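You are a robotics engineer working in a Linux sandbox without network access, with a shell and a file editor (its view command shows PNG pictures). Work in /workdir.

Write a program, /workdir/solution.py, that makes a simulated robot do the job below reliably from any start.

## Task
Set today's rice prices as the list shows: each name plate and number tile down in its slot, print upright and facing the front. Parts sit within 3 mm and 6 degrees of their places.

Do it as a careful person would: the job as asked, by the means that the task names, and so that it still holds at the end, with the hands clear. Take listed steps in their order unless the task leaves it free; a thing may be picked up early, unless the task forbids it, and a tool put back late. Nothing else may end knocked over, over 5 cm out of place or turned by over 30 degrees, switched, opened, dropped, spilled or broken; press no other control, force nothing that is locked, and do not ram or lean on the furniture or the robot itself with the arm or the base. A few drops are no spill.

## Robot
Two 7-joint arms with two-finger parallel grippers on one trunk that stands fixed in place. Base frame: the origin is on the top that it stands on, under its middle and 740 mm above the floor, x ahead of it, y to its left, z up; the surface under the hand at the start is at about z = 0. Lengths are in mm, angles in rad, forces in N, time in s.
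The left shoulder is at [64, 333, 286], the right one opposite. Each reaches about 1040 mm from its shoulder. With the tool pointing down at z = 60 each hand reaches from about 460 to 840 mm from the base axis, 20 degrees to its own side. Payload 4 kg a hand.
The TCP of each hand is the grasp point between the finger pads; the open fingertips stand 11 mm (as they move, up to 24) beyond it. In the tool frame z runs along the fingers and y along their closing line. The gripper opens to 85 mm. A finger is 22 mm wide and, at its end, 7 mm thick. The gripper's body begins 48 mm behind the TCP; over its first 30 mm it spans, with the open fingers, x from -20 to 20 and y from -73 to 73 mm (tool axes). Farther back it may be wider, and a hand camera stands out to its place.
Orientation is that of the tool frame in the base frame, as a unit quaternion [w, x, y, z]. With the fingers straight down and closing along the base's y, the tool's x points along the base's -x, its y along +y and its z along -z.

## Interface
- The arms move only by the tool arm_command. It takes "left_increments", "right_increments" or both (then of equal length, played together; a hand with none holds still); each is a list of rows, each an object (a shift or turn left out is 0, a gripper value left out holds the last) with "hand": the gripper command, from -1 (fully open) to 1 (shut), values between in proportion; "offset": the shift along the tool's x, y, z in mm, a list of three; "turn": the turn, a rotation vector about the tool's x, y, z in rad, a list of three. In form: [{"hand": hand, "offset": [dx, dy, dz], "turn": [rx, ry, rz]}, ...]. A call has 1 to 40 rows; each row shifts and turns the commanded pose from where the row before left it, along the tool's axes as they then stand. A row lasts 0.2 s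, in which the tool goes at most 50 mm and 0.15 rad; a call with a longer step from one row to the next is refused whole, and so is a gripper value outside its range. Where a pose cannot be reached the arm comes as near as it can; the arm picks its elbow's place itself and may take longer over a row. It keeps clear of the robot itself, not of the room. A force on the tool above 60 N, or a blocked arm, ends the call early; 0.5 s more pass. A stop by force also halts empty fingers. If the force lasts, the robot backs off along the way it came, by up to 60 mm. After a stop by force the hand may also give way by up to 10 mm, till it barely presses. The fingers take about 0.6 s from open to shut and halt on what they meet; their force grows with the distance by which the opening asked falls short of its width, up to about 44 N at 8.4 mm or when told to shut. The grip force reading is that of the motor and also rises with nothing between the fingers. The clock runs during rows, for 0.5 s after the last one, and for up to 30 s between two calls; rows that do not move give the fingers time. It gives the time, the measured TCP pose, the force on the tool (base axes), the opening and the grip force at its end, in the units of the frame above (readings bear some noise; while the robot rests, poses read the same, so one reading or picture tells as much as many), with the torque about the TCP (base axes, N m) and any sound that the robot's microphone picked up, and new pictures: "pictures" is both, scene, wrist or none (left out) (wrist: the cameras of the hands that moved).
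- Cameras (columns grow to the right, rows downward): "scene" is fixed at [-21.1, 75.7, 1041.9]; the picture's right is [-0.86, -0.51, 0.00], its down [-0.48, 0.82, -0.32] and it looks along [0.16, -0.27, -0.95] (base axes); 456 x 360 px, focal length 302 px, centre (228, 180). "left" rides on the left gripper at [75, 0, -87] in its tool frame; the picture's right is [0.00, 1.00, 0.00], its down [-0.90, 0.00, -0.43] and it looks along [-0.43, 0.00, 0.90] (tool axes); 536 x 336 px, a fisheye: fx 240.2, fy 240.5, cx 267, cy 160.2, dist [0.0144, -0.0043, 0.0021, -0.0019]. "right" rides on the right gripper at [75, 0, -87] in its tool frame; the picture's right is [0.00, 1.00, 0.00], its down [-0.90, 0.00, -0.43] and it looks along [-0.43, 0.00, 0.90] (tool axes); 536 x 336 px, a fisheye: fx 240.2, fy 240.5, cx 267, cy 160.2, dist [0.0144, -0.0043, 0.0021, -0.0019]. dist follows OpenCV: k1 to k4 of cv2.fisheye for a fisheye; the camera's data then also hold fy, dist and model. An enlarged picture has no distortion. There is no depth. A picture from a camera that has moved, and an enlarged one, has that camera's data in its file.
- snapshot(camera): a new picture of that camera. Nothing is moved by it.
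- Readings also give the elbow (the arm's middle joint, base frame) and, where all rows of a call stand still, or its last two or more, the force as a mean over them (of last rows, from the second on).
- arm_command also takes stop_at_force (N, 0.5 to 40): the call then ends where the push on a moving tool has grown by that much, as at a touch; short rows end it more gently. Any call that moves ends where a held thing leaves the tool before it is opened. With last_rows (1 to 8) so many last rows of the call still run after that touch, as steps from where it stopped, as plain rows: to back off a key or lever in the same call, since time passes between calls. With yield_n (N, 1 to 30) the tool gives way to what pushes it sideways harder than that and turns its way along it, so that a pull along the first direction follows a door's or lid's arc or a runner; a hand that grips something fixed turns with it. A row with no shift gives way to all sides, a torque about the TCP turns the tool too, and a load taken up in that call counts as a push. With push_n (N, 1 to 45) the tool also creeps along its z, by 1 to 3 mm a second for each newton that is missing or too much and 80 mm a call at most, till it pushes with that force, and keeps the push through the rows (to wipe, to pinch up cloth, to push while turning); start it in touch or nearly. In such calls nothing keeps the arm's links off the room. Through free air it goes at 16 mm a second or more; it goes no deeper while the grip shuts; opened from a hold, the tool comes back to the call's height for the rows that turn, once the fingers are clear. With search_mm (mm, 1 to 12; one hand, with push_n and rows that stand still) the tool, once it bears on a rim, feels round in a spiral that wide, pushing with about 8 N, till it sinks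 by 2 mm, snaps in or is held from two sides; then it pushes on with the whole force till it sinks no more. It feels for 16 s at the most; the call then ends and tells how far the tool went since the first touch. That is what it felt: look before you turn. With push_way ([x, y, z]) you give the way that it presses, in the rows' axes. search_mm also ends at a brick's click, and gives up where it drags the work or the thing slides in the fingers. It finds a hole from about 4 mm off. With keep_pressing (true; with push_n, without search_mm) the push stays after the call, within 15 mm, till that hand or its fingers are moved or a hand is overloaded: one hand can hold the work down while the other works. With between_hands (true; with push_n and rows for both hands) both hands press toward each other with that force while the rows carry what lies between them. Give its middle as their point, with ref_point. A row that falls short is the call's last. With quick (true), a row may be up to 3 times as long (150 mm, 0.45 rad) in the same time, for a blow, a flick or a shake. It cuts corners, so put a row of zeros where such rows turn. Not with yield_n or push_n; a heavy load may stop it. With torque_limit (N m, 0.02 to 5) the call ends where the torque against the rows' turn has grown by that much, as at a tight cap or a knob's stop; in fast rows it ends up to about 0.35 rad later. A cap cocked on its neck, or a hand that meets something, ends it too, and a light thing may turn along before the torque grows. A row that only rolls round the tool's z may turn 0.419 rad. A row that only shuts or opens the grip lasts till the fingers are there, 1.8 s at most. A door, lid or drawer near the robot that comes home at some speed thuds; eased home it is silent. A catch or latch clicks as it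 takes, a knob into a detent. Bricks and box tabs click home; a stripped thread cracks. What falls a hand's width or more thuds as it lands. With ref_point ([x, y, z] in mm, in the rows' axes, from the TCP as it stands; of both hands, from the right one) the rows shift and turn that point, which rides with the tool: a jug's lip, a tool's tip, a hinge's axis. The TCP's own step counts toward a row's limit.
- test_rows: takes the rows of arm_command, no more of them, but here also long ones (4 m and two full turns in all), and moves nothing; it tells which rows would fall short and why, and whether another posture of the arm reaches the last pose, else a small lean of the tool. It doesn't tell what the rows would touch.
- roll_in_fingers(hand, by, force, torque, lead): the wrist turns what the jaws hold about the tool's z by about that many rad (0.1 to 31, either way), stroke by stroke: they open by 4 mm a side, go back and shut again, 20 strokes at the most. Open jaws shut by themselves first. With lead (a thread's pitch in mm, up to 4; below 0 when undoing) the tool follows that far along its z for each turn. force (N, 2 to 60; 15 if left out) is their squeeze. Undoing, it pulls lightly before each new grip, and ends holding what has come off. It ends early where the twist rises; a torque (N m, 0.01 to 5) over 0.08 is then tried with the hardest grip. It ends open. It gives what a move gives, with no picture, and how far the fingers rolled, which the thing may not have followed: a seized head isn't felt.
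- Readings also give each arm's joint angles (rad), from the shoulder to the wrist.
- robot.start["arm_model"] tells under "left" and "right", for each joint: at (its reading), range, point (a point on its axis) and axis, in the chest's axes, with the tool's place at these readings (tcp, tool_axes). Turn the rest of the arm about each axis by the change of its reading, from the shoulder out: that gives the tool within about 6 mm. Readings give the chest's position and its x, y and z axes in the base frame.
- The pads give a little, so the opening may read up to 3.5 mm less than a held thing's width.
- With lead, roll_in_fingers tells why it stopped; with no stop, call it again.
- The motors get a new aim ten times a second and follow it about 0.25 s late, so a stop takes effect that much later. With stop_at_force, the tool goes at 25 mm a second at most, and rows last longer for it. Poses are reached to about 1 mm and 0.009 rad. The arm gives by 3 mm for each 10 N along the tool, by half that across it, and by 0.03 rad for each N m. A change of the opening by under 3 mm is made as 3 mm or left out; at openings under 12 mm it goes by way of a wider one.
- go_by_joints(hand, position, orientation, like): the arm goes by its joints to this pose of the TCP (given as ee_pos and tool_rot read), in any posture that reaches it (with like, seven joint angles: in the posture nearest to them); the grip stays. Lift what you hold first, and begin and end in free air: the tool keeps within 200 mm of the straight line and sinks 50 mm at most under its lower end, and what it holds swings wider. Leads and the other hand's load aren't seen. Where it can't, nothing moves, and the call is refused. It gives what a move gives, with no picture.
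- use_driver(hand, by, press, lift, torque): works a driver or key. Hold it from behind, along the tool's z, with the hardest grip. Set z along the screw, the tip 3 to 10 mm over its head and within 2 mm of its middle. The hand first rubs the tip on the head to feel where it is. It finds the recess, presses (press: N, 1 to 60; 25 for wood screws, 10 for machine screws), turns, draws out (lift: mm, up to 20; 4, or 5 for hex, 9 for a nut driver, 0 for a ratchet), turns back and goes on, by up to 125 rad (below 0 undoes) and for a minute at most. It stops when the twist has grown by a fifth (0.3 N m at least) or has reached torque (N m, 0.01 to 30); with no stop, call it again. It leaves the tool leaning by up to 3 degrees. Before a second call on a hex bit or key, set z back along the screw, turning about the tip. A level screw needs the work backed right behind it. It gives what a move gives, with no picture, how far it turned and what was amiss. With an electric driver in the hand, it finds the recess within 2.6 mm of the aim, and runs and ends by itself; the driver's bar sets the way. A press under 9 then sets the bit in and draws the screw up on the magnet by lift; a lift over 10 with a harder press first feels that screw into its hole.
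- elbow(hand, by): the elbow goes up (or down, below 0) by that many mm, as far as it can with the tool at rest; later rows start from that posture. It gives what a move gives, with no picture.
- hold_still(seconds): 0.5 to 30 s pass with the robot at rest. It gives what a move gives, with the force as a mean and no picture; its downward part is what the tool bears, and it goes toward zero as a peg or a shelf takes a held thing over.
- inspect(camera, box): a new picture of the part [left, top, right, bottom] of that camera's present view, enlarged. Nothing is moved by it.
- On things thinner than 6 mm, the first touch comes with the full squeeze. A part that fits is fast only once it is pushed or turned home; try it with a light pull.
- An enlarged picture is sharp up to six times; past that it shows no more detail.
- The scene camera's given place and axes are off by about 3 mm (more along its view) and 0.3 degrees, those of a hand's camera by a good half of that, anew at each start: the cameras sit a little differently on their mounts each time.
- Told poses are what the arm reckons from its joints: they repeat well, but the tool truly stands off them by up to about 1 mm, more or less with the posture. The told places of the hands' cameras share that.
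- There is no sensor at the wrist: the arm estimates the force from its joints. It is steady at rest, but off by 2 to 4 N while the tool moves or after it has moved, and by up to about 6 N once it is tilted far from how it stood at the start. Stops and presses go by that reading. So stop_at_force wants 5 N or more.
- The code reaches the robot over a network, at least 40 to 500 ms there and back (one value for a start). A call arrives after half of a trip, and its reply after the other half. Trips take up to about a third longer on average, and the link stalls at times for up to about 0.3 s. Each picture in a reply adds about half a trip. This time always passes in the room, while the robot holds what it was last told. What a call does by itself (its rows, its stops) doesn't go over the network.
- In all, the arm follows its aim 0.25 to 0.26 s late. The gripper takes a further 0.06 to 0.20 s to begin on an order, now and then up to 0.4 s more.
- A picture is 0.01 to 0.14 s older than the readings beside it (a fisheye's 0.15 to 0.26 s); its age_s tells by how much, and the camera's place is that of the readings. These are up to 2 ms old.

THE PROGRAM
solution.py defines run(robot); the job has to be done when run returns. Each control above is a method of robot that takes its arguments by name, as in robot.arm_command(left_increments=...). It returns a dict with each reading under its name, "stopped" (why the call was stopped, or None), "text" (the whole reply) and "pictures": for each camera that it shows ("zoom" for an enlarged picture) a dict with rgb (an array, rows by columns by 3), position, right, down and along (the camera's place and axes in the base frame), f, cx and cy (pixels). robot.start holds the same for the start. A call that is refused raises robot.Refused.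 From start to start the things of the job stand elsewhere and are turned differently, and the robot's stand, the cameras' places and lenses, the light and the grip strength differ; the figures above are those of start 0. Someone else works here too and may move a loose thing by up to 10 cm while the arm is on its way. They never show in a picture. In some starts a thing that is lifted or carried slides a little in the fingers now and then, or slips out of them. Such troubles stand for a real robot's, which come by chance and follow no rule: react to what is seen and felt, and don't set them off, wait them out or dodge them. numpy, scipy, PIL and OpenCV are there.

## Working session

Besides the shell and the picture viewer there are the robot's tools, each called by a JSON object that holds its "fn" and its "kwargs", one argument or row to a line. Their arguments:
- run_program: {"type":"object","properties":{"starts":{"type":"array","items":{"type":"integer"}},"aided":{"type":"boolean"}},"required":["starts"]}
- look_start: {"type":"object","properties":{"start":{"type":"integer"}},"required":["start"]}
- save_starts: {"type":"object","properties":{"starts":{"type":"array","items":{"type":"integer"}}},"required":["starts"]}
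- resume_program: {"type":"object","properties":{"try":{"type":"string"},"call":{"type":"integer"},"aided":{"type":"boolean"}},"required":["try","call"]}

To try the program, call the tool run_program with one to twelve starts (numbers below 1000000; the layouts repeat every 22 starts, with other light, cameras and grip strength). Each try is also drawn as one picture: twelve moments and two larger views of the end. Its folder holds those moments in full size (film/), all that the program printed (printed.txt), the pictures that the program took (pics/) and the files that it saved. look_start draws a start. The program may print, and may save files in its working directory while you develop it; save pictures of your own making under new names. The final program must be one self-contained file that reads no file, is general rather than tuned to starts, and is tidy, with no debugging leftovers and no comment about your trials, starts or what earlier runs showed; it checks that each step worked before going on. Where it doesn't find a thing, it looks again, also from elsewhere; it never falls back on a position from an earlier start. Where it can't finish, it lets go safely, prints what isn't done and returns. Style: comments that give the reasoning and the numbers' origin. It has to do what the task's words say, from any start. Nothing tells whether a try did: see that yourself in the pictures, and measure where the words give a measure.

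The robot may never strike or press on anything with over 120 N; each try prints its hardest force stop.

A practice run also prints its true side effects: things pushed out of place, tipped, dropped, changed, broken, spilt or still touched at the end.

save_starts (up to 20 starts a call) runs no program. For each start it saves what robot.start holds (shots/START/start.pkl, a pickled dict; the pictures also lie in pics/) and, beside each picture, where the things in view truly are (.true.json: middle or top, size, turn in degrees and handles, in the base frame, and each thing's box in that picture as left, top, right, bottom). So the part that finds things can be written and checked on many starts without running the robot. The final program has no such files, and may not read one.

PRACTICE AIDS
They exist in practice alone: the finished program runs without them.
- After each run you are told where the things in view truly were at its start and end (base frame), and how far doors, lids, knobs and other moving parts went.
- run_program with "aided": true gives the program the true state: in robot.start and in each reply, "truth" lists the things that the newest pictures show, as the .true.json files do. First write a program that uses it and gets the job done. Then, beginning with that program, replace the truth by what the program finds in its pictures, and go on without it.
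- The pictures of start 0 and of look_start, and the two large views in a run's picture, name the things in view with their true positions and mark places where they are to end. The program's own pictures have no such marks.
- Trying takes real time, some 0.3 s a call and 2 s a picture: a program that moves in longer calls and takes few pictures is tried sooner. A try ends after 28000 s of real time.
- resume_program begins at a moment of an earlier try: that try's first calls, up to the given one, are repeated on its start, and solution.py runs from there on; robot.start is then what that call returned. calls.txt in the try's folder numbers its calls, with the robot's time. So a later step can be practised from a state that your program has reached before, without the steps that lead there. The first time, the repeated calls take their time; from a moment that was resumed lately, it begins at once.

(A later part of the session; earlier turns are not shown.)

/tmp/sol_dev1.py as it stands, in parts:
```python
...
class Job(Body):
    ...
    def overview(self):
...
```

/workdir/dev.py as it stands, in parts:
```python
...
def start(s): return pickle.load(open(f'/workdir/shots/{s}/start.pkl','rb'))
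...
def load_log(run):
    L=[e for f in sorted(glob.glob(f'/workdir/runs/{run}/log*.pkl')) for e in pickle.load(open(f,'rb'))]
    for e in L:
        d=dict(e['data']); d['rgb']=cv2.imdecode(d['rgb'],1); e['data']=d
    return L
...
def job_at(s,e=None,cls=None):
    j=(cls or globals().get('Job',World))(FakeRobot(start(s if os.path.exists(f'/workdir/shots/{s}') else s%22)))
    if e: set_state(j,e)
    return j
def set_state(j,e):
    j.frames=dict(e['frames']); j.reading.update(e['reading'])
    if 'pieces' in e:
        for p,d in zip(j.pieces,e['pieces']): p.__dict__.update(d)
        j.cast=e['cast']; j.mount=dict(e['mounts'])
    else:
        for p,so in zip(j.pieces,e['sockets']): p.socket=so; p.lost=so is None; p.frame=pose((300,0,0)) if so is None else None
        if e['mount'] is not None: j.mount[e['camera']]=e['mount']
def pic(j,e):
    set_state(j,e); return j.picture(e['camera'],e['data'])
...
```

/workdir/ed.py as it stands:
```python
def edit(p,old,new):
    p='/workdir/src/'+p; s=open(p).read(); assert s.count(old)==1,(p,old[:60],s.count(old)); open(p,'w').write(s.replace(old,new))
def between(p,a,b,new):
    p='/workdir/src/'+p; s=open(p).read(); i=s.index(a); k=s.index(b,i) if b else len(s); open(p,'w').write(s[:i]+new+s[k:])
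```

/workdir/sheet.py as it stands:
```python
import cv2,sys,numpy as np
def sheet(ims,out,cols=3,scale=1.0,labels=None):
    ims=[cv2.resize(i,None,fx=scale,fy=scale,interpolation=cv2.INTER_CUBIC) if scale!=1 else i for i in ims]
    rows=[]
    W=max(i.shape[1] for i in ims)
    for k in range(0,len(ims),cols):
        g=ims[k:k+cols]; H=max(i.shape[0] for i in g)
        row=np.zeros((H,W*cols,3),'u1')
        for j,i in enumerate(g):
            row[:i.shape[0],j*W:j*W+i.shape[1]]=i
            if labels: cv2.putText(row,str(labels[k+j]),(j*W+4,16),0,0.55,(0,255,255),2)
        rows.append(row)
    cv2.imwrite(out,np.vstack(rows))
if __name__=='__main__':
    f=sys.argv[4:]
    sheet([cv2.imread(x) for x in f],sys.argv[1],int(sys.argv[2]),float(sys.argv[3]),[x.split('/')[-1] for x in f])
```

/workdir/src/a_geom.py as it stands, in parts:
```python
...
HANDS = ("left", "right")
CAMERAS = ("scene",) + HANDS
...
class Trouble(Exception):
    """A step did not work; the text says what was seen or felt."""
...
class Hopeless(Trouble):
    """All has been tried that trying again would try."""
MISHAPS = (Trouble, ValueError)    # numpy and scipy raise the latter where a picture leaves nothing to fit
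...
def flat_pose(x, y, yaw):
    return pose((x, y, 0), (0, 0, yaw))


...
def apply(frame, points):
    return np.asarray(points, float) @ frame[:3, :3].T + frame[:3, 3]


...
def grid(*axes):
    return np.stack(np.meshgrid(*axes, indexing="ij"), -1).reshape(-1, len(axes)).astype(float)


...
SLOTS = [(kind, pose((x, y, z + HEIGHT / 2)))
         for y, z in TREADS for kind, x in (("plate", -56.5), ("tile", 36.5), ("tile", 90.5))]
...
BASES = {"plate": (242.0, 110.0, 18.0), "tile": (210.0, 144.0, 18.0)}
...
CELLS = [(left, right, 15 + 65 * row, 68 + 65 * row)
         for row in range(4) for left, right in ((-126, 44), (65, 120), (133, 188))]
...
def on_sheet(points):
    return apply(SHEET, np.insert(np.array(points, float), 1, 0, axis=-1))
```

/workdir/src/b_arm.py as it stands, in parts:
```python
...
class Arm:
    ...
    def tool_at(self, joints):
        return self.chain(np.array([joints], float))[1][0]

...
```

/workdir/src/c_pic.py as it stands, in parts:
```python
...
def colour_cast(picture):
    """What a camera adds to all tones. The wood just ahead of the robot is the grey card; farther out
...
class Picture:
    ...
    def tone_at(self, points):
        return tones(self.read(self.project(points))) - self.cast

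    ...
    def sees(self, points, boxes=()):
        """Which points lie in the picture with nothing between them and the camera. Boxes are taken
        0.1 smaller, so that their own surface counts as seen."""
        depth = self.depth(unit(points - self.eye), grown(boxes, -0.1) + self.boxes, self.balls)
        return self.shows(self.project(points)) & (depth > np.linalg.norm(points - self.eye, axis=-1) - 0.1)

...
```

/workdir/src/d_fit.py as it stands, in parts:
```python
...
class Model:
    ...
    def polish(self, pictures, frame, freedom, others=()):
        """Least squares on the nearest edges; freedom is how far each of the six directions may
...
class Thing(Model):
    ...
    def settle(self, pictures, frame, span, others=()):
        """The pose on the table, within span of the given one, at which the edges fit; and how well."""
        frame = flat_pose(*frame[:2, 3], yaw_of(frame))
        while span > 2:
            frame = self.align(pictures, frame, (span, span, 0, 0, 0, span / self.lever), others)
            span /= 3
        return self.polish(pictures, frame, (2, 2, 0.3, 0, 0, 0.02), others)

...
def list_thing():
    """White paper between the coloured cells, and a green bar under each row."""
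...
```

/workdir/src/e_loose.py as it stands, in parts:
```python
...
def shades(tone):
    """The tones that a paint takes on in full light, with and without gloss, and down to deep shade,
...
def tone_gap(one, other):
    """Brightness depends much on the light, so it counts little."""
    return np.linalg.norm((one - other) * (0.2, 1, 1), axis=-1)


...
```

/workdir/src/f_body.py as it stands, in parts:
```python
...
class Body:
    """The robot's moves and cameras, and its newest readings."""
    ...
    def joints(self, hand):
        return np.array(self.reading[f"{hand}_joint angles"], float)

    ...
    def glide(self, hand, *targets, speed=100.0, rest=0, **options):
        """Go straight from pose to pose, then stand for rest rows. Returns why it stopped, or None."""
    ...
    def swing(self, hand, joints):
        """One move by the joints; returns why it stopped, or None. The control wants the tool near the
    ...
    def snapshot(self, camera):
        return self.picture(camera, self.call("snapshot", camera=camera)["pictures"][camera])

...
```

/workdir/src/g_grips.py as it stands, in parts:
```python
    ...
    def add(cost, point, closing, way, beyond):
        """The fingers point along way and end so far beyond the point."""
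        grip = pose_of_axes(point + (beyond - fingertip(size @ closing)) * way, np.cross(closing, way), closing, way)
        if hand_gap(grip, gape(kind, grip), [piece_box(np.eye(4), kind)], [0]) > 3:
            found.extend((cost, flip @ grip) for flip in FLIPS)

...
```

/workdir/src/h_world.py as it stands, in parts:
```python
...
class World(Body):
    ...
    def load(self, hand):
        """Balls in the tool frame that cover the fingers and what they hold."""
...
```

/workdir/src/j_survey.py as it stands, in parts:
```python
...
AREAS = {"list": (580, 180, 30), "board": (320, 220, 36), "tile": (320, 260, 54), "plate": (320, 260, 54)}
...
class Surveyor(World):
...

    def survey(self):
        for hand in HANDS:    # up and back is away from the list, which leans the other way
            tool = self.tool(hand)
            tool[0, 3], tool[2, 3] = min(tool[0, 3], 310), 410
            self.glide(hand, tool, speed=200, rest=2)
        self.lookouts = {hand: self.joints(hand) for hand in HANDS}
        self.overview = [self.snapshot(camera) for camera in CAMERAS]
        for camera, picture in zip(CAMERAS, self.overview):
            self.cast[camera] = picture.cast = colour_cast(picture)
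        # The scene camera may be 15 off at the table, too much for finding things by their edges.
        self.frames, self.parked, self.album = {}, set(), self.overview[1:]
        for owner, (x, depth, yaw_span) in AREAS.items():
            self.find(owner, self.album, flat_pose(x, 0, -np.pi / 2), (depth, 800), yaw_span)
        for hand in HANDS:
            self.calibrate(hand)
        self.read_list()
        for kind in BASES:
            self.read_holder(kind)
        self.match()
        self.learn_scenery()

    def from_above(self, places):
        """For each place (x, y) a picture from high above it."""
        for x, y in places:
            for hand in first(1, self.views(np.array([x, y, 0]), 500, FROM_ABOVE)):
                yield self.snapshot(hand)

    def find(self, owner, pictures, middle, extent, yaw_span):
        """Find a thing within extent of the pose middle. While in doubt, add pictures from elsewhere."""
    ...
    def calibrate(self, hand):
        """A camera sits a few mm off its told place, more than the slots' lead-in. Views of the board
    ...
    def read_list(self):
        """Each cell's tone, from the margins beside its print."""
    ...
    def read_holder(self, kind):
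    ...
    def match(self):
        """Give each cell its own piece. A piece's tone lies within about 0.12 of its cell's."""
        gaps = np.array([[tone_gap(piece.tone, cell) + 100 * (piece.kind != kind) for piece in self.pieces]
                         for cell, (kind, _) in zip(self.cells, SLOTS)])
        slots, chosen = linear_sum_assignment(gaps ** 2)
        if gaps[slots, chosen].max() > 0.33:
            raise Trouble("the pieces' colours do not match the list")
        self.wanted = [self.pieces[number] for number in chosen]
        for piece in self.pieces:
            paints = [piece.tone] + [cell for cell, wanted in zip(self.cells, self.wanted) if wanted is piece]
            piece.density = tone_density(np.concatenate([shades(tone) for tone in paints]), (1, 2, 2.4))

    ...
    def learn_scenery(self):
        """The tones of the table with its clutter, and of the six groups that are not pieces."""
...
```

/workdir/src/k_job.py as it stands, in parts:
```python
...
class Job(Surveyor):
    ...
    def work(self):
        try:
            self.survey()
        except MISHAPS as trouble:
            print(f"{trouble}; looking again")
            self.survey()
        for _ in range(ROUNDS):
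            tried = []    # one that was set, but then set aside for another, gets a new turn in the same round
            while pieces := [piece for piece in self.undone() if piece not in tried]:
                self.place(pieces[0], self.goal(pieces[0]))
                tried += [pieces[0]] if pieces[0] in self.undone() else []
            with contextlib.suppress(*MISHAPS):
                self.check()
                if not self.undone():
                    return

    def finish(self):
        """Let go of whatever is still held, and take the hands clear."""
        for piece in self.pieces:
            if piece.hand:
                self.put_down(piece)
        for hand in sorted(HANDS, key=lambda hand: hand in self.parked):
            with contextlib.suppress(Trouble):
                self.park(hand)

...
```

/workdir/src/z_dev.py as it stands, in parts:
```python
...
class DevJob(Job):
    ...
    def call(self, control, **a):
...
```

View /workdir/view/a.png

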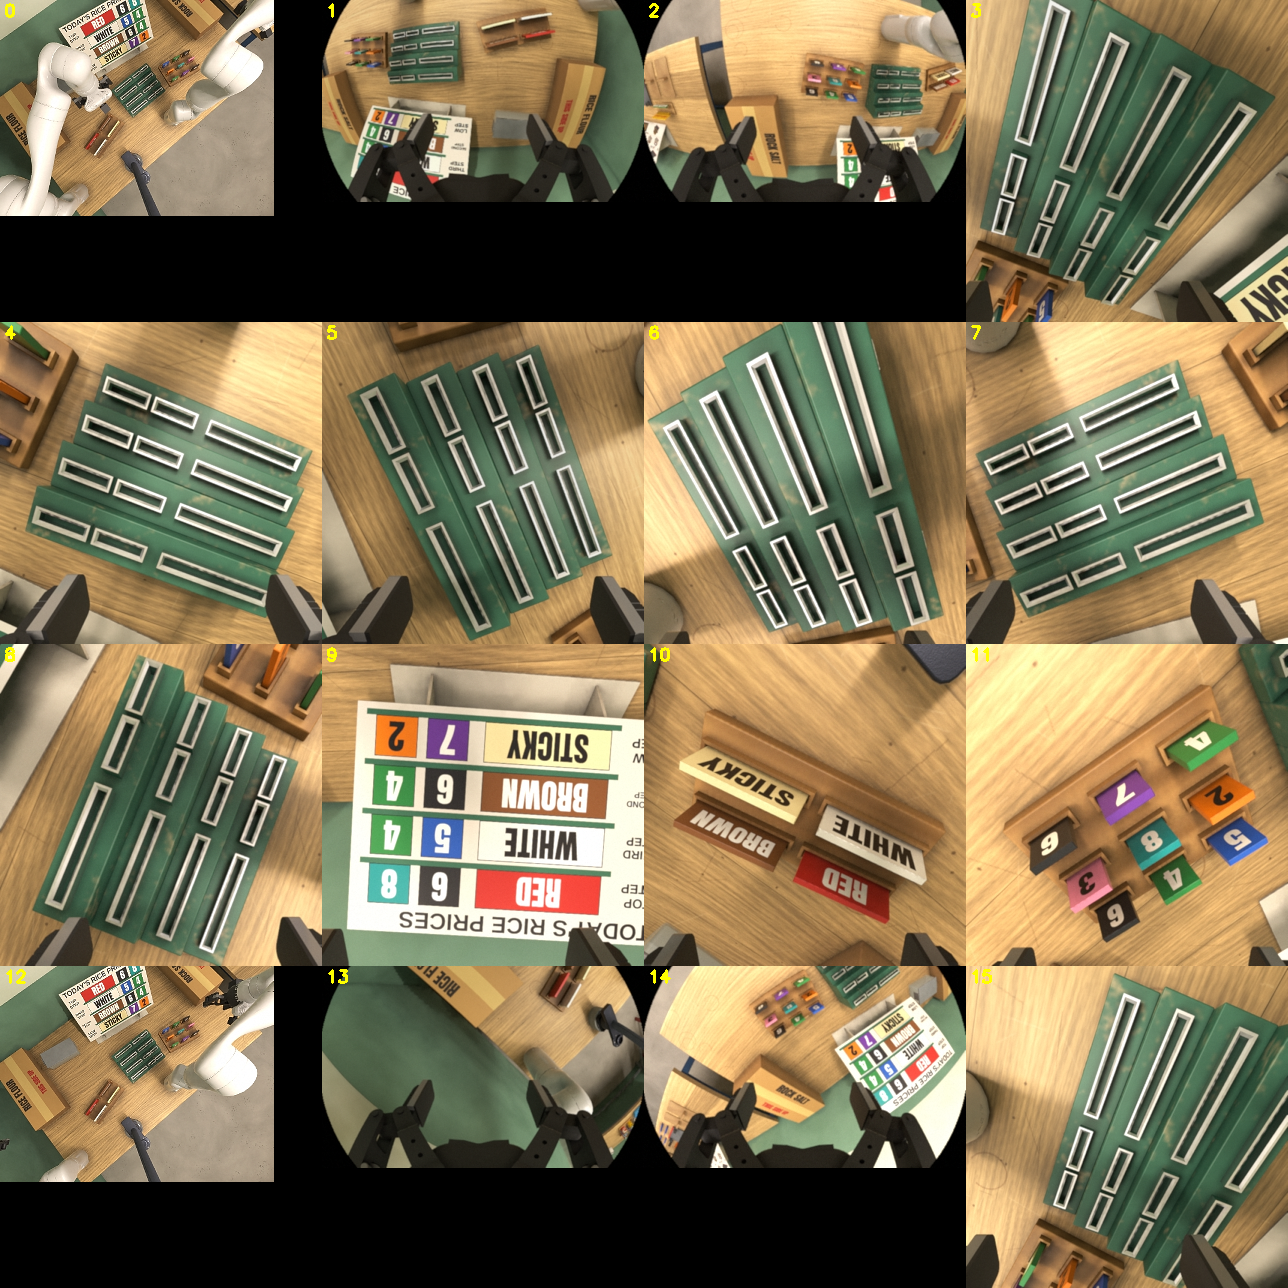

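```bash
cd /workdir && cat > t67.py <<'E'
from dev import *
L=load_log('028_start40'); j=job_at(40)
p=pic(j,L[9]); sheet_=list_thing()
margins = np.array([on_sheet(grid((left + 4, left + 7, right - 7, right - 4), np.linspace(low + 4, top - 4, 15))) for left, right, low, top in CELLS])
frame,_=sheet_.settle([p],j.frames['list'],12); frame,su=sheet_.polish([p],frame,(3,3,3,.02,.01,.02))
cells=[np.median(p.tone_at(P[p.sees(P)]),axis=0) for P in apply(frame,margins)]
set_state(j,L[12])
gaps = np.array([[tone_gap(piece.tone, cell) + 100 * (piece.kind != kind) for piece in j.pieces] for cell, (kind, _) in zip(cells, SLOTS)])
s,c=linear_sum_assignment(gaps**2)
for a,b in zip(s,c): print(a,j.pieces[b],cells[a],j.pieces[b].tone,round(gaps[a,b],2),'shades',round(tone_gap(shades(cells[a]),j.pieces[b].tone).min(),2),np.sort(gaps[a])[:3])
E
OMP_NUM_THREADS=1 python3 t67.py; grep -h "survey \[" runs/*/out.txt | sed 's/.*match//' | cut -c1-140
```

```text
0 plate from seat 2 [5.39 0.04 0.32] [5.41 0.02 0.32] 0.02 shades 0.01 [0.02 0.15 0.43]
1 tile from seat 2 [ 4.63  0.51 -0.68] [ 4.97  0.51 -0.66] 0.07 shades 0.04 [0.07 0.62 0.91]
2 tile from seat 4 [4.69 0.64 1.16] [4.97 0.38 0.91] 0.37 shades 0.13 [0.37 1.19 1.21]
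3 plate from seat 4 [4.58 0.45 0.46] [4.62 0.42 0.47] 0.03 shades 0.03 [0.03 0.48 0.51]
4 tile from seat 9 [4.08 0.06 0.07] [4.24 0.07 0.12] 0.06 shades 0.05 [0.05 0.06 0.46]
5 tile from seat 1 [ 4.57 -0.7   0.63] [ 4.74 -0.68  0.64] 0.04 shades 0.03 [0.03 0.04 0.59]
6 plate from seat 1 [5.5  0.   0.05] [5.31 0.06 0.17] 0.14 shades 0.04 [0.14 0.27 0.62]
7 tile from seat 7 [ 4.74 -0.4  -0.51] [ 4.91 -0.43 -0.51] 0.05 shades 0.02 [0.05 0.77 0.79]
8 tile from seat 8 [ 4.69 -0.65  0.61] [ 4.69 -0.68  0.63] 0.04 shades 0.04 [0.04 0.05 0.59]
9 plate from seat 3 [4.69 1.1  0.16] [4.39 1.03 0.23] 0.11 shades 0.07 [0.11 0.75 1.05]
10 tile from seat 3 [4.39 0.07 0.07] [4.28 0.05 0.1 ] 0.04 shades 0.04 [0.04 0.06 0.42]
11 tile from seat 5 [ 4.96 -0.78  0.08] [ 4.86 -0.93  0.09] 0.15 shades 0.14 [0.15 0.57 0.57]
 [1, 1, 3, 3, 8, 7, 0, 6, 0, 2, 2, 4] gaps [0.01 0.04 0.13 0.02 0.06 0.04 0.09 0.04 0.04 0.11 0.06 0.13]
 [1, 1, 3, 3, 8, 7, 0, 6, 0, 2, 2, 4] gaps [0.07 0.1  0.12 0.04 0.06 0.07 0.09 0.04 0.09 0.06 0.05 0.09]
 [1, 1, 3, 3, 2, 0, 0, 6, 7, 2, 8, 4] gaps [0.17 0.14 0.22 0.09 0.07 0.16 0.18 0.09 0.19 0.12 0.1  0.13]
 [1, 1, 3, 3, 8, 7, 0, 6, 0, 2, 2, 4] gaps [0.01 0.06 0.17 0.03 0.06 0.04 0.06 0.02 0.07 0.09 0.02 0.19]
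 [1, 1, 3, 3, 8, 7, 0, 6, 0, 2, 2, 4] gaps [0.07 0.1  0.13 0.03 0.07 0.07 0.1  0.04 0.09 0.06 0.05 0.09]
 [1, 1, 3, 3, 2, 0, 0, 6, 7, 2, 8, 4] gaps [0.07 0.06 0.04 0.04 0.12 0.05 0.08 0.05 0.08 0.12 0.14 0.12]
 [1, 1, 3, 3, 8, 0, 0, 6, 7, 2, 2, 4] gaps [0.02 0.1  0.08 0.02 0.04 0.03 0.09 0.04 0.04 0.13 0.03 0.13]
 [1, 1, 3, 3, 8, 7, 0, 6, 0, 2, 2, 4] gaps [0.03 0.04 0.19 0.05 0.09 0.09 0.13 0.01 0.08 0.13 0.08 0.14]
 [1, 1, 3, 3, 8, 0, 0, 6, 7, 2, 2, 4] gaps [0.08 0.08 0.22 0.05 0.08 0.1  0.13 0.07 0.09 0.07 0.06 0.04]
 [1, 1, 3, 3, 8, 0, 0, 6, 7, 2, 2, 4] gaps [0.04 0.05 0.1  0.04 0.07 0.03 0.07 0.02 0.05 0.14 0.08 0.09]
 [1, 1, 3, 3, 8, 0, 0, 6, 7, 2, 2, 4] gaps [0.11 0.05 0.07 0.05 0.07 0.05 0.02 0.06 0.07 0.05 0.06 0.14]
 [1, 1, 3, 3, 8, 7, 0, 6, 0, 2, 2, 4] gaps [0.1  0.11 0.09 0.03 0.09 0.06 0.11 0.03 0.07 0.08 0.04 0.1 ]
 [1, 1, 3, 3, 8, 0, 0, 6, 7, 2, 2, 4] gaps [0.07 0.04 0.03 0.06 0.05 0.04 0.06 0.06 0.05 0.1  0.07 0.13]
 [1, 1, 3, 3, 8, 7, 0, 6, 0, 2, 2, 4] gaps [0.09 0.12 0.24 0.04 0.08 0.05 0.03 0.04 0.07 0.08 0.07 0.14]
 [1, 1, 3, 3, 8, 0, 0, 6, 7, 2, 2, 4] gaps [0.02 0.05 0.13 0.05 0.09 0.04 0.06 0.02 0.04 0.11 0.04 0.09]
 [1, 1, 3, 3, 2, 0, 0, 6, 7, 2, 8, 4] gaps [0.04 0.03 0.1  0.03 0.05 0.04 0.13 0.04 0.08 0.07 0.1  0.15]
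 [1, 1, 3, 3, 8, 7, 0, 6, 0, 2, 2, 4] gaps [0.1  0.11 0.24 0.05 0.04 0.04 0.12 0.02 0.02 0.09 0.03 0.11]
 [1, 1, 3, 3, 8, 7, 0, 6, 0, 2, 2, 4] gaps [0.08 0.16 0.22 0.05 0.04 0.04 0.11 0.04 0.17 0.09 0.02 0.05]
 [1, 1, 3, 3, 8, 7, 0, 6, 0, 2, 2, 4] gaps [0.11 0.15 0.18 0.07 0.02 0.02 0.11 0.05 0.15 0.11 0.01 0.06]
 [1, 1, 3, 3, 8, 7, 0, 6, 0, 2, 2, 4] gaps [0.05 0.07 0.16 0.01 0.08 0.04 0.12 0.05 0.06 0.11 0.06 0.09]
 [1, 1, 3, 3, 8, 7, 0, 6, 0, 2, 2, 4] gaps [0.1  0.09 0.23 0.05 0.08 0.08 0.02 0.05 0.08 0.12 0.04 0.18]
 [1, 1, 3, 3, 2, 0, 0, 6, 7, 2, 8, 4] gaps [0.04 0.07 0.07 0.03 0.07 0.05 0.04 0.04 0.03 0.07 0.08 0.08]
 [1, 1, 3, 3, 8, 7, 0, 6, 0, 2, 2, 4] gaps [0.11 0.16 0.18 0.07 0.03 0.02 0.11 0.05 0.14 0.1  0.01 0.06]
 [1, 1, 3, 3, 2, 0, 0, 6, 7, 2, 8, 4] gaps [0.04 0.07 0.07 0.03 0.07 0.05 0.04 0.04 0.03 0.07 0.08 0.08]
 [1, 1, 3, 3, 2, 0, 0, 6, 7, 2, 8, 4] gaps [0.1  0.09 0.03 0.04 0.07 0.05 0.14 0.03 0.04 0.11 0.09 0.11]
 [1, 1, 3, 3, 8, 7, 0, 6, 0, 2, 2, 4] gaps [0.02 0.04 0.24 0.03 0.08 0.08 0.08 0.06 0.08 0.11 0.08 0.1 ]
 [1, 1, 3, 3, 8, 7, 0, 6, 0, 2, 2, 4] gaps [0.01 0.08 0.08 0.02 0.04 0.04 0.07 0.04 0.05 0.12 0.02 0.14]
 [1, 1, 3, 3, 8, 0, 0, 6, 7, 2, 2, 4] gaps [0.03 0.06 0.19 0.05 0.05 0.1  0.09 0.05 0.1  0.13 0.06 0.1 ]
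 [1, 1, 3, 3, 2, 0, 0, 6, 7, 2, 8, 4] gaps [0.04 0.05 0.06 0.03 0.08 0.03 0.05 0.02 0.04 0.07 0.09 0.09]
 [1, 1, 3, 3, 8, 7, 0, 6, 0, 2, 2, 4] gaps [0.01 0.08 0.09 0.01 0.04 0.04 0.08 0.04 0.05 0.12 0.02 0.13]
 [1, 1, 3, 3, 8, 7, 0, 6, 0, 2, 2, 4] gaps [0.03 0.05 0.15 0.05 0.07 0.05 0.07 0.03 0.03 0.08 0.05 0.09]
 [1, 1, 3, 3, 8, 0, 0, 6, 7, 2, 2, 4] gaps [0.01 0.06 0.09 0.04 0.05 0.02 0.05 0.08 0.04 0.06 0.05 0.12]
 [1, 1, 3, 3, 8, 7, 0, 6, 0, 2, 2, 4] gaps [0.05 0.15 0.18 0.05 0.02 0.02 0.08 0.04 0.14 0.11 0.03 0.05]
```

```bash
cd /workdir && cat > t68.py <<'E'
from dev import *
seen=set(); OUT={}
for d in sorted(glob.glob('runs/*/learnt.pkl')):
    run=d.split('/')[1]; lr=pickle.load(open(d,'rb')); s=int(run.split('start')[1])
    if (not lr and s!=40) or s in seen: continue
    L=pickle.load(open(f'runs/{run}/log.pkl','rb')); n=lr['nalbum'] if lr else 12
    if len(L)<=n or 'pieces' not in L[n]: continue
    seen.add(s); T=[p['tone'] for p in L[n]['pieces']]; OUT[s]=L[n-3:n+1]
    print(run,n,'white',T[0],'sticky',T[1],'dy',round(T[1][2]-T[0][2],2),'cells',(lr['cells'][0]-lr['cells'][6]) if lr else '')
pickle.dump(OUT,open('/tmp/surveys.pkl','wb'))
E
OMP_NUM_THREADS=1 python3 t68.py
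```

```text
012_start1 12 white [5.07 0.07 0.2 ] sticky [5.25 0.11 0.39] dy 0.19 cells [-0.17  0.05  0.24]Traceback (most recent call last):
  File "/workdir/t68.py", line 6, in <module>
    L=pickle.load(open(f'runs/{run}/log.pkl','rb')); n=lr['nalbum'] if lr else 12
                  ~~~~^^^^^^^^^^^^^^^^^^^^^^^^^^^^
FileNotFoundError: [Errno 2] No such file or directory: 'runs/012_start2/log.pkl'
```

```bash
cd /workdir && sed -i "s/if (not lr and s!=40) or s in seen: continue/if (not lr and s!=40) or s in seen or not os.path.exists(f'runs\/{run}\/log.pkl'): continue/" t68.py && OMP_NUM_THREADS=1 python3 t68.py
```

```text
012_start1 12 white [5.07 0.07 0.2 ] sticky [5.25 0.11 0.39] dy 0.19 cells [-0.17  0.05  0.24]
014_start10 18 white [5.22 0.07 0.21] sticky [5.14 0.13 0.43] dy 0.23 cells [-0.1   0.01  0.27]
014_start11 12 white [5.26 0.07 0.17] sticky [5.27 0.11 0.36] dy 0.19 cells [-0.13  0.07  0.22]
014_start2 12 white [5.55 0.06 0.17] sticky [5.48 0.11 0.4 ] dy 0.23 cells [-0.13  0.08  0.23]
015_start12 12 white [5.5  0.08 0.2 ] sticky [5.44 0.13 0.43] dy 0.22 cells [-0.14  0.05  0.23]
015_start15 12 white [5.13 0.08 0.2 ] sticky [5.29 0.12 0.37] dy 0.17 cells [-0.15  0.07  0.24]
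015_start16 12 white [5.21 0.08 0.21] sticky [5.33 0.1  0.4 ] dy 0.19 cells [-0.19  0.07  0.27]
016_start17 12 white [ 5.49 -0.01  0.04] sticky [5.35 0.04 0.34] dy 0.3 cells [-0.11  0.04  0.22]
016_start18 12 white [5.25 0.06 0.21] sticky [5.43 0.1  0.39] dy 0.18 cells [-0.21  0.05  0.24]
016_start19 12 white [5.52 0.06 0.15] sticky [5.5  0.04 0.31] dy 0.16 cells [-0.17  0.05  0.23]
016_start24 12 white [5.46 0.07 0.19] sticky [5.39 0.12 0.42] dy 0.23 cells [-0.12  0.05  0.26]
016_start25 12 white [5.32 0.07 0.18] sticky [5.14 0.14 0.43] dy 0.25 cells [-0.15  0.05  0.23]
016_start26 12 white [5.21 0.07 0.17] sticky [5.25 0.06 0.32] dy 0.15 cells [-0.17  0.05  0.24]
016_start27 12 white [5.19 0.07 0.18] sticky [5.24 0.12 0.37] dy 0.19 cells [-0.12  0.05  0.23]
016_start28 12 white [5.26 0.07 0.16] sticky [5.29 0.03 0.31] dy 0.15 cells [-0.12  0.04  0.29]
016_start29 12 white [5.26 0.07 0.19] sticky [5.26 0.12 0.39] dy 0.2 cells [-0.09  0.03  0.22]
016_start30 12 white [5.23 0.07 0.19] sticky [5.23 0.12 0.4 ] dy 0.21 cells [-0.13  0.07  0.23]
020_start22 12 white [5.34 0.06 0.17] sticky [5.25 0.12 0.4 ] dy 0.23 cells [-0.11  0.05  0.23]
020_start23 12 white [5.15 0.07 0.18] sticky [5.36 0.12 0.37] dy 0.19 cells [-0.15  0.08  0.22]
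020_start33 12 white [5.34 0.06 0.15] sticky [5.38 0.05 0.31] dy 0.16 cells [-0.16  0.05  0.23]
020_start34 12 white [5.45 0.07 0.18] sticky [5.38 0.11 0.4 ] dy 0.23 cells [-0.14  0.05  0.23]
022_start35 12 white [5.34 0.05 0.17] sticky [5.29 0.1  0.4 ] dy 0.23 cells [-0.13  0.07  0.25]
022_start36 12 white [5.21 0.06 0.2 ] sticky [5.38 0.11 0.39] dy 0.19 cells [-0.21  0.05  0.23]
022_start37 12 white [5.32 0.06 0.18] sticky [5.44 0.11 0.36] dy 0.19 cells [-0.16  0.07  0.24]
022_start38 15 white [5.33 0.06 0.2 ] sticky [5.44 0.11 0.41] dy 0.21 cells [-0.22  0.07  0.25]
028_start39 12 white [5.47 0.01 0.09] sticky [5.33 0.09 0.34] dy 0.25 cells [-0.14  0.05  0.23]
028_start40 12 white [5.31 0.06 0.17] sticky [5.41 0.02 0.32] dy 0.15 cells 
028_start41 12 white [5.32 0.06 0.16] sticky [5.37 0.11 0.36] dy 0.2 cells [-0.16  0.05  0.23]
028_start44 12 white [5.28 0.06 0.18] sticky [5.28 0.11 0.39] dy 0.21 cells [-0.12  0.05  0.23]
```

```bash
cd /workdir && PYTHONPATH=/workdir python3 - <<'E'
from ed import *
between('j_survey.py','    def survey(self):','    def from_above(','''    def look_out(self):
        """Take the overview, which also tells each camera's colour cast."""
        for hand in HANDS:    # up and back is away from the list, which leans the other way
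            tool = self.tool(hand)
            tool[0, 3], tool[2, 3] = min(tool[0, 3], 310), 410
            self.glide(hand, tool, speed=200, rest=2)
        self.lookouts = {hand: self.joints(hand) for hand in HANDS}
        self.overview = [self.snapshot(camera) for camera in CAMERAS]
        for camera, picture in zip(CAMERAS, self.overview):
            self.cast[camera] = picture.cast = colour_cast(picture)

    def study(self, pictures):
        """Find the things, beginning with these pictures, and look at each from close by."""
        self.frames, self.parked, self.album = {}, set(), pictures
        for owner, (x, depth, yaw_span) in AREAS.items():
            self.find(owner, self.album, flat_pose(x, 0, -np.pi / 2), (depth, 800), yaw_span)
        for hand in HANDS:
            self.calibrate(hand)
        self.read_list()
        for kind in BASES:
            self.read_holder(kind)
        self.match()
        self.learn_scenery()

    def survey(self):
        """Up to three tries: from the overview, and then from places along the table that chance varies.
        The scene camera may be 15 off at the table, too much for finding things by their edges."""
        self.look_out()
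        for attempt in range(3):
            try:
                places = self.chance.normal(grid([330], (-450, -150, 150, 450)), 30)
                return self.study(list(self.from_above(places)) if attempt else self.overview[1:])
            except MISHAPS as trouble:
                print(trouble)
        raise Hopeless("the survey has failed three times")

''')
between('j_survey.py','''        """Give each cell its own piece.''','''        for piece in self.pieces:
            paints''','''        """Give each cell its own piece. A piece's tone lies within about 0.15 of one of its cell's shades."""
        gaps = np.array([[tone_gap(piece.tone, cell) + 100 * (piece.kind != kind) for piece in self.pieces]
                         for cell, (kind, _) in zip(self.cells, SLOTS)])
        chosen = [self.pieces[number] for number in linear_sum_assignment(gaps ** 2)[1]]
        if any(tone_gap(shades(cell), piece.tone).min() > 0.3 for cell, piece in zip(self.cells, chosen)):
            raise Trouble("the pieces' colours do not match the list")
        self.wanted = chosen
''')
edit('k_job.py','''        try:
            self.survey()
        except MISHAPS as trouble:
            print(f"{trouble}; looking again")
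            self.survey()
''','''        self.survey()
''')
E
grep -n "p5[5-9]\]\|p6[0-3]\]\|reply" runs/028_start44/out.txt | cut -c1-330 | head -50; sed -n 315,330p runs/028_start44/calls.txt
```

```text
58:   reply arm_command None ['heard: thud']
102:[626s c288 p58]   best_pose near [315.    56.23  25.  ] n 3: 0.84 at [336.6   50.85   2.9 ] up [-0.01  1.    0.01] | true white rice plate [0.1 1.1 0.4] tilt 90/89
103:[626s c288 p58]   look_at 0.84
104:[626s c288 p58] LOCATED None against [ 0. 40. 29. 40.] | true white rice plate [-0.1 -0.5  0.4] tilt 90/90
105:[626s c288 p58] --- take plate from seat 1 right cost 11.7 grip at [  0. -17.   0.] way [0. 1. 0.] closing [0. 0. 1.]
106:[646s c292 p59]   fit 0.93 [-0.2  0.5 -0.2] [-0.2 -0.  -0.6] | true white rice plate [ 0.2 -1.   0.6] tilt 90/90
107:[649s c293 p59]   feel short 0.3 [ 0.1 -0.2  0.2] [ 0.1 -0.2 -0.1] f [-0.8, 1.0, -0.3] None
108:[654s c297 p59]   feel short 0.9 [-0.5 -0.1 -0.7] [ 0.   0.4 -0.1] f [-0.6, 0.4, -0.9] None
109:[658s c299 p59] HAND OVER
110:[680s c308 p61]   gauged True ('left', 'right') [-0.2 -0.1  0. ] [ 0.   0.  -0.8] against [ 0. 40. 29. 40.] | true white rice plate [-0.3  0.7 -0.5] tilt 70/70
111:[688s c309 p61]   feel short 1.9 [0.9 0.2 1.7] [-0.1  0.1  0. ] f [0.0, -0.2, -1.0] None
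112:[692s c311 p61]   feel short 0.7 [-0.3  0.1  0.6] [-0.1  0.1  0. ] f [-0.1, 0.5, -1.3] None
113:[696s c314 p61] put ('board', 6) left
114:[707s c320 p61]    CALL go_by_joints: it found no way there; nothing moved
115:   reply go_by_joints stopped (left hand): the force on the tool passed its limit at 78 N (the readings are from after the stop); the commanded pose is now the measured one ['stopped (left hand): the force on the tool passed its limit at 78 N (the readings are from after the stop); the commanded pose is now the measured one'
116:[712s c324 p61]    CALL go_by_joints: it found no way there; nothing moved
117:   reply go_by_joints stopped (left hand): the force on the tool passed its limit at 78 N (the readings are from after the stop); the commanded pose is now the measured one ['stopped (left hand): the force on the tool passed its limit at 78 N (the readings are from after the stop); the commanded pose is now the measured one'
118:   reply go_by_joints stopped (left hand): the force on the tool passed its limit at 86 N (the readings are from after the stop); the commanded pose is now the measured one ['stopped (left hand): the force on the tool passed its limit at 86 N (the readings are from after the stop); the commanded pose is now the measured one'
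119:[714s c325 p61] TROUBLE plate from seat 1: the left arm was stopped (left hand): the force on the tool passed its limit at 78 N (the readings are from after the stop); the commanded pose is now the measured one
121:[714s c325 p61] put ('board', 6) left
122:[725s c329 p62] measure ('board', 6) moved [ 0.1 -1.   0.6] [ 0.   0.  -0.2] support 0.69
123:[731s c331 p62]   feel short 5.3 [-3.2  0.4 -4.2] [-0.1 -0.9  0. ] f [0.8, 2.5, -0.2] stopped in row 8 (left hand): the force on the tool changed by as much as was asked; the commanded pose now lies on the row's line, as far along as the tool got
124:[731s c331 p62]   insert True at [0.34 2.11 1.85]
125:[734s c334 p63]   top 0.17 | true white rice plate [-1.4  0.6 -0.4] tilt 0/0
126:[734s c334 p63] --- take tile from seat 7 left cost 0.8 grip at [-1.  0. 20.] way [ 0.17  0.   -0.98] closing [0. 1. 0.]
161:   reply arm_command None ['the right tool went since the first touch: [-0.6, 0.3, -0.6]']
171:   reply arm_command None ['heard: thud']
315 698.5 s go_by_joints
316 700.7 s go_by_joints
317 701.8 s hold_still
318 703.7 s go_by_joints
319 707.1 s go_by_joints
320 709.1 s go_by_joints
321 710.9 s go_by_joints
322 712.1 s go_by_joints
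323 714.4 s go_by_joints
324 719.2 s go_by_joints
325 724.0 s go_by_joints
326 725.0 s hold_still
327 725.1 s inspect
328 728.0 s arm_command
329 730.6 s arm_command
330 731.8 s arm_command
```

```bash
cd /workdir && sed -n 115,118p runs/028_start44/out.txt | cut -c300-900; cat > solution.py <<'E'
import cv2,pickle
def run(robot):
    for k,v in robot.start.items():
        if k.startswith('left') or k in ('clock','stopped','right_joint angles'): print(k,v)
    for c in ('left','scene'):
        r=robot.snapshot(camera=c); cv2.imwrite(c+'0.png',r['pictures'][c]['rgb'][...,::-1]); pickle.dump(r['pictures'][c],open(c+'0.pkl','wb'))
E
cp solution.py exp/peek.py
```

```text
se is now the measured one']

se is now the measured one']
se is now the measured one']
```

{"fn": "resume_program", "kwargs": {
  "try": "028_start44",
  "call": 321
}}

```text
start 44: the program ran to its end; ended at 711 s after 2 calls; force stops 0; side effects: white rice plate is still touched; white rice plate does not stay where it was left; picture: runs/029_start44/film.png
truly, at the start (base frame, mm): red rice plate middle [191.0, 189.0, 48.0], turned -80.0 degrees; white rice plate middle [135.0, 179.0, 48.0], turned -80.0 degrees; brown rice plate middle [212.0, 71.0, 48.0], turned -80.0 degrees; sticky rice plate middle [157.0, 61.0, 48.0], turned -80.0 degrees; number five tile middle [284.0, -346.0, 48.0], turned -101.0 degrees; number two tile middle [234.0, -337.0, 48.0], turned -101.0 degrees; number four tile middle [185.0, -327.0, 48.0], turned -101.0 degrees; number four tile middle [270.0, -415.0, 48.0], turned -101.0 degrees; number eight tile middle [221.0, -406.0, 48.0], turned -101.0 degrees; number seven tile middle [172.0, -396.0, 48.0], turned -101.0 degrees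; number six tile middle [257.0, -484.0, 48.0], turned -101.0 degrees; number six tile middle [159.0, -465.0, 48.0], turned -101.0 degrees; rice price list middle [589.0, -213.0, 173.0], turned -84.0 degrees; salt carton middle [577.0, -697.0, 45.0], turned -86.0 degrees; number three tile middle [208.0, -474.0, 48.0], turned -101.0 degrees; right clip middle [584.0, 114.0, 53.0], turned to -0.0 degrees (shut 0.0, open 100.0)
truly, at the end (base frame, mm): red rice plate middle [190.0, 189.0, 48.0], turned -80.0 degrees; white rice plate middle [613.0, 278.0, 350.0], turned 28.0 degrees; brown rice plate middle [279.0, -83.0, 74.0], turned -87.0 degrees; sticky rice plate middle [235.0, -84.0, 50.0], turned -87.0 degrees; number five tile middle [284.0, -346.0, 48.0], turned -101.0 degrees; number two tile middle [243.0, -232.0, 50.0], turned -87.0 degrees; number four tile middle [185.0, -327.0, 48.0], turned -101.0 degrees; number four tile middle [289.0, -229.0, 74.0], turned -87.0 degrees; number eight tile middle [221.0, -406.0, 48.0], turned -101.0 degrees; number seven tile middle [241.0, -178.0, 50.0], turned -87.0 degrees; number six tile middle [287.0, -175.0, 74.0], turned -87.0 degrees; number six tile middle [159.0, -465.0, 48.0], turned -101.0 degrees; box lid middle [593.0, 212.0, 67.0], turned -95.0 degrees; left clip middle [602.0, 310.0, 53.0], turned to -0.0 degrees (shut 0.0, open 100.0); clip box middle [593.0, 212.0, 32.0], turned -95.0 degrees; right clip middle [584.0, 114.0, 53.0], turned to -0.0 degrees (shut 0.0, open 100.0)
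truly, parts that move: right clip turns from 0 (shut) to 100 (open) degrees: -0 at the start, -0 to -0 on the way, -0 at the end; left clip turns from 0 (shut) to 100 (open) degrees: -0 at the start, -0 to -0 on the way, -0 at the end
stopped None
clock 711.0
left_ee_pos [576.3, 272.8, 372.9]
left_tool_rot [-0.181, 0.771, -0.417, 0.446]
left_ft_force [1.3, -4.6, -7.0]
left_wrist_torque [0.4, -0.62, 0.4]
left_gripper_width 6.9
left_grasp_force 25.5
left_joint angles [0.333, -0.024, 0.223, 2.157, 0.628, 0.005, 0.257]
left_elbow [53.1, 337.8, 706.0]
right_joint angles [-0.705, 0.154, 0.19, 1.342, -0.031, 1.649, 1.676]
```

```bash
cd /workdir && rm view/a.png; cat > peekview.py <<'E'
import cv2,numpy as np,glob
d=sorted(glob.glob('runs/*/left0.png'))[-1][:-9]
a=cv2.imread(d+'left0.png'); b=cv2.imread(d+'scene0.png')
a=cv2.resize(a,(574,360))
cv2.imwrite('view/a.png',np.hstack([a,b]))
E
python3 peekview.py
```

```text
(no output)
```

View /workdir/view/a.png

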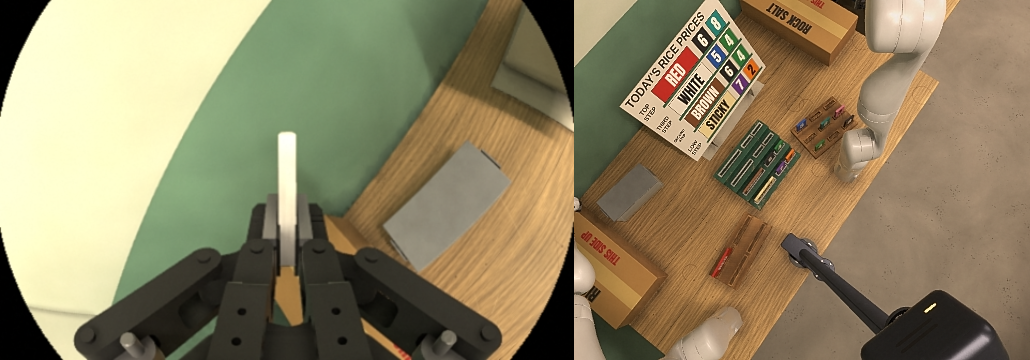

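{"fn": "resume_program", "kwargs": {
  "try": "028_start44",
  "call": 322
}}

```text
start 44: the program ran to its end; ended at 714 s after 2 calls; force stops 0; side effects: white rice plate is still touched; picture: runs/030_start44/film.png
truly, at the start (base frame, mm): red rice plate middle [191.0, 189.0, 48.0], turned -80.0 degrees; white rice plate middle [135.0, 179.0, 48.0], turned -80.0 degrees; brown rice plate middle [212.0, 71.0, 48.0], turned -80.0 degrees; sticky rice plate middle [157.0, 61.0, 48.0], turned -80.0 degrees; number five tile middle [284.0, -346.0, 48.0], turned -101.0 degrees; number two tile middle [234.0, -337.0, 48.0], turned -101.0 degrees; number four tile middle [185.0, -327.0, 48.0], turned -101.0 degrees; number four tile middle [270.0, -415.0, 48.0], turned -101.0 degrees; number eight tile middle [221.0, -406.0, 48.0], turned -101.0 degrees; number seven tile middle [172.0, -396.0, 48.0], turned -101.0 degrees; number six tile middle [257.0, -484.0, 48.0], turned -101.0 degrees; number six tile middle [159.0, -465.0, 48.0], turned -101.0 degrees; rice price list middle [589.0, -213.0, 173.0], turned -84.0 degrees; salt carton middle [577.0, -697.0, 45.0], turned -86.0 degrees; number three tile middle [208.0, -474.0, 48.0], turned -101.0 degrees; right clip middle [584.0, 114.0, 53.0], turned to -0.0 degrees (shut 0.0, open 100.0)
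truly, at the end (base frame, mm): red rice plate middle [190.0, 189.0, 48.0], turned -80.0 degrees; white rice plate middle [503.0, 318.0, 193.0], turned -152.0 degrees; brown rice plate middle [279.0, -83.0, 74.0], turned -87.0 degrees; sticky rice plate middle [235.0, -84.0, 50.0], turned -87.0 degrees; number five tile middle [284.0, -346.0, 48.0], turned -101.0 degrees; number two tile middle [243.0, -232.0, 50.0], turned -87.0 degrees; number four tile middle [185.0, -327.0, 48.0], turned -101.0 degrees; number four tile middle [289.0, -229.0, 74.0], turned -87.0 degrees; number eight tile middle [221.0, -406.0, 48.0], turned -101.0 degrees; number seven tile middle [241.0, -178.0, 50.0], turned -87.0 degrees; number six tile middle [287.0, -175.0, 74.0], turned -87.0 degrees; number six tile middle [159.0, -465.0, 48.0], turned -101.0 degrees; left clip middle [602.0, 310.0, 53.0], turned to -0.0 degrees (shut 0.0, open 100.0); box lid middle [593.0, 212.0, 67.0], turned -95.0 degrees; flour carton middle [519.0, 446.0, 45.0], turned -88.0 degrees; clip box middle [593.0, 212.0, 32.0], turned -95.0 degrees
truly, parts that move: right clip turns from 0 (shut) to 100 (open) degrees: -0 at the start, -0 to -0 on the way, -0 at the end; left clip turns from 0 (shut) to 100 (open) degrees: -0 at the start, -0 to -0 on the way, -0 at the end
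stopped None
clock 714.0
left_ee_pos [487.5, 319.5, 234.8]
left_tool_rot [0.016, 0.973, -0.002, 0.228]
left_ft_force [1.3, -1.3, -2.0]
left_wrist_torque [0.44, 0.0, 0.1]
left_gripper_width 6.9
left_grasp_force 25.5
left_joint angles [0.185, 0.094, 0.204, 2.138, -0.131, 0.452, 0.124]
left_elbow [101.1, 327.8, 705.0]
right_joint angles [-0.703, 0.154, 0.19, 1.342, -0.031, 1.649, 1.676]
```

```bash
cd /workdir && rm view/a.png; python3 peekview.py
```

```text
(no output)
```

View /workdir/view/a.png

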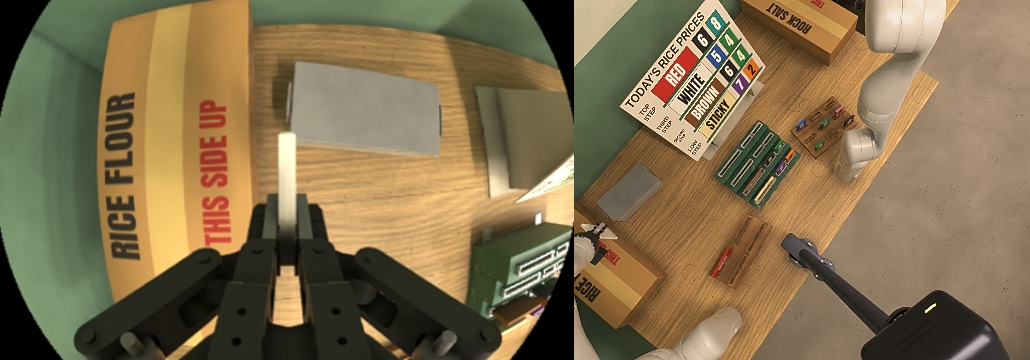

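```bash
cd /workdir && cat src/[a-h]_*.py > solution.py; cat >> solution.py <<'E'
def run(robot):
    np.set_printoptions(suppress=True, precision=2, linewidth=200)
    b=Body(robot); rng=np.random.default_rng(1)
    for h in HANDS:
        t=b.tool(h); t[0,3]=min(t[0,3],310); t[2,3]=450; b.glide(h,t,speed=200,rest=2)
    b.swing('right',np.array([-0.705, 0.154, 0.19, 1.342, -0.031, 1.649, 1.676]))
    arm=b.arms['left']; out=[]
    def go(q):
        T=arm.tool_at(q); t0=b.reading['clock']
        try:
            r=b.call('go_by_joints',hand='left',position=T[:3,3].tolist(),orientation=np.roll(Rotation.from_matrix(T[:3,:3]).as_quat(),1).tolist(),like=q.tolist())
            out.append(f"{q} off {b.joints('left')-q} dt {r['clock']-t0:.1f} f {r['left_ft_force']} {(r['stopped'] or '')[20:75]}")
        except NoWay as e: out.append(f"{q} refused")
    mid=np.array([0.9,0,0.2,1.75,0.6,0,0.25]); b.swing('left',mid+(0,0.1,0,0,0,0.5,0))
    for k in range(14):
        go(mid+rng.normal(size=7)*(0.05,0.03,0.05,0.05,0.3,0.02,0.3))
        go(mid+rng.normal(size=7)*(0.1,0.05,0.05,0.05,0.7,0.1,0.3)+np.array([0,0.1,0,0,0,0.45,0])*rng.choice((-1,1)))
    print('\n'.join(out))
E
```

```text
(no output)
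```

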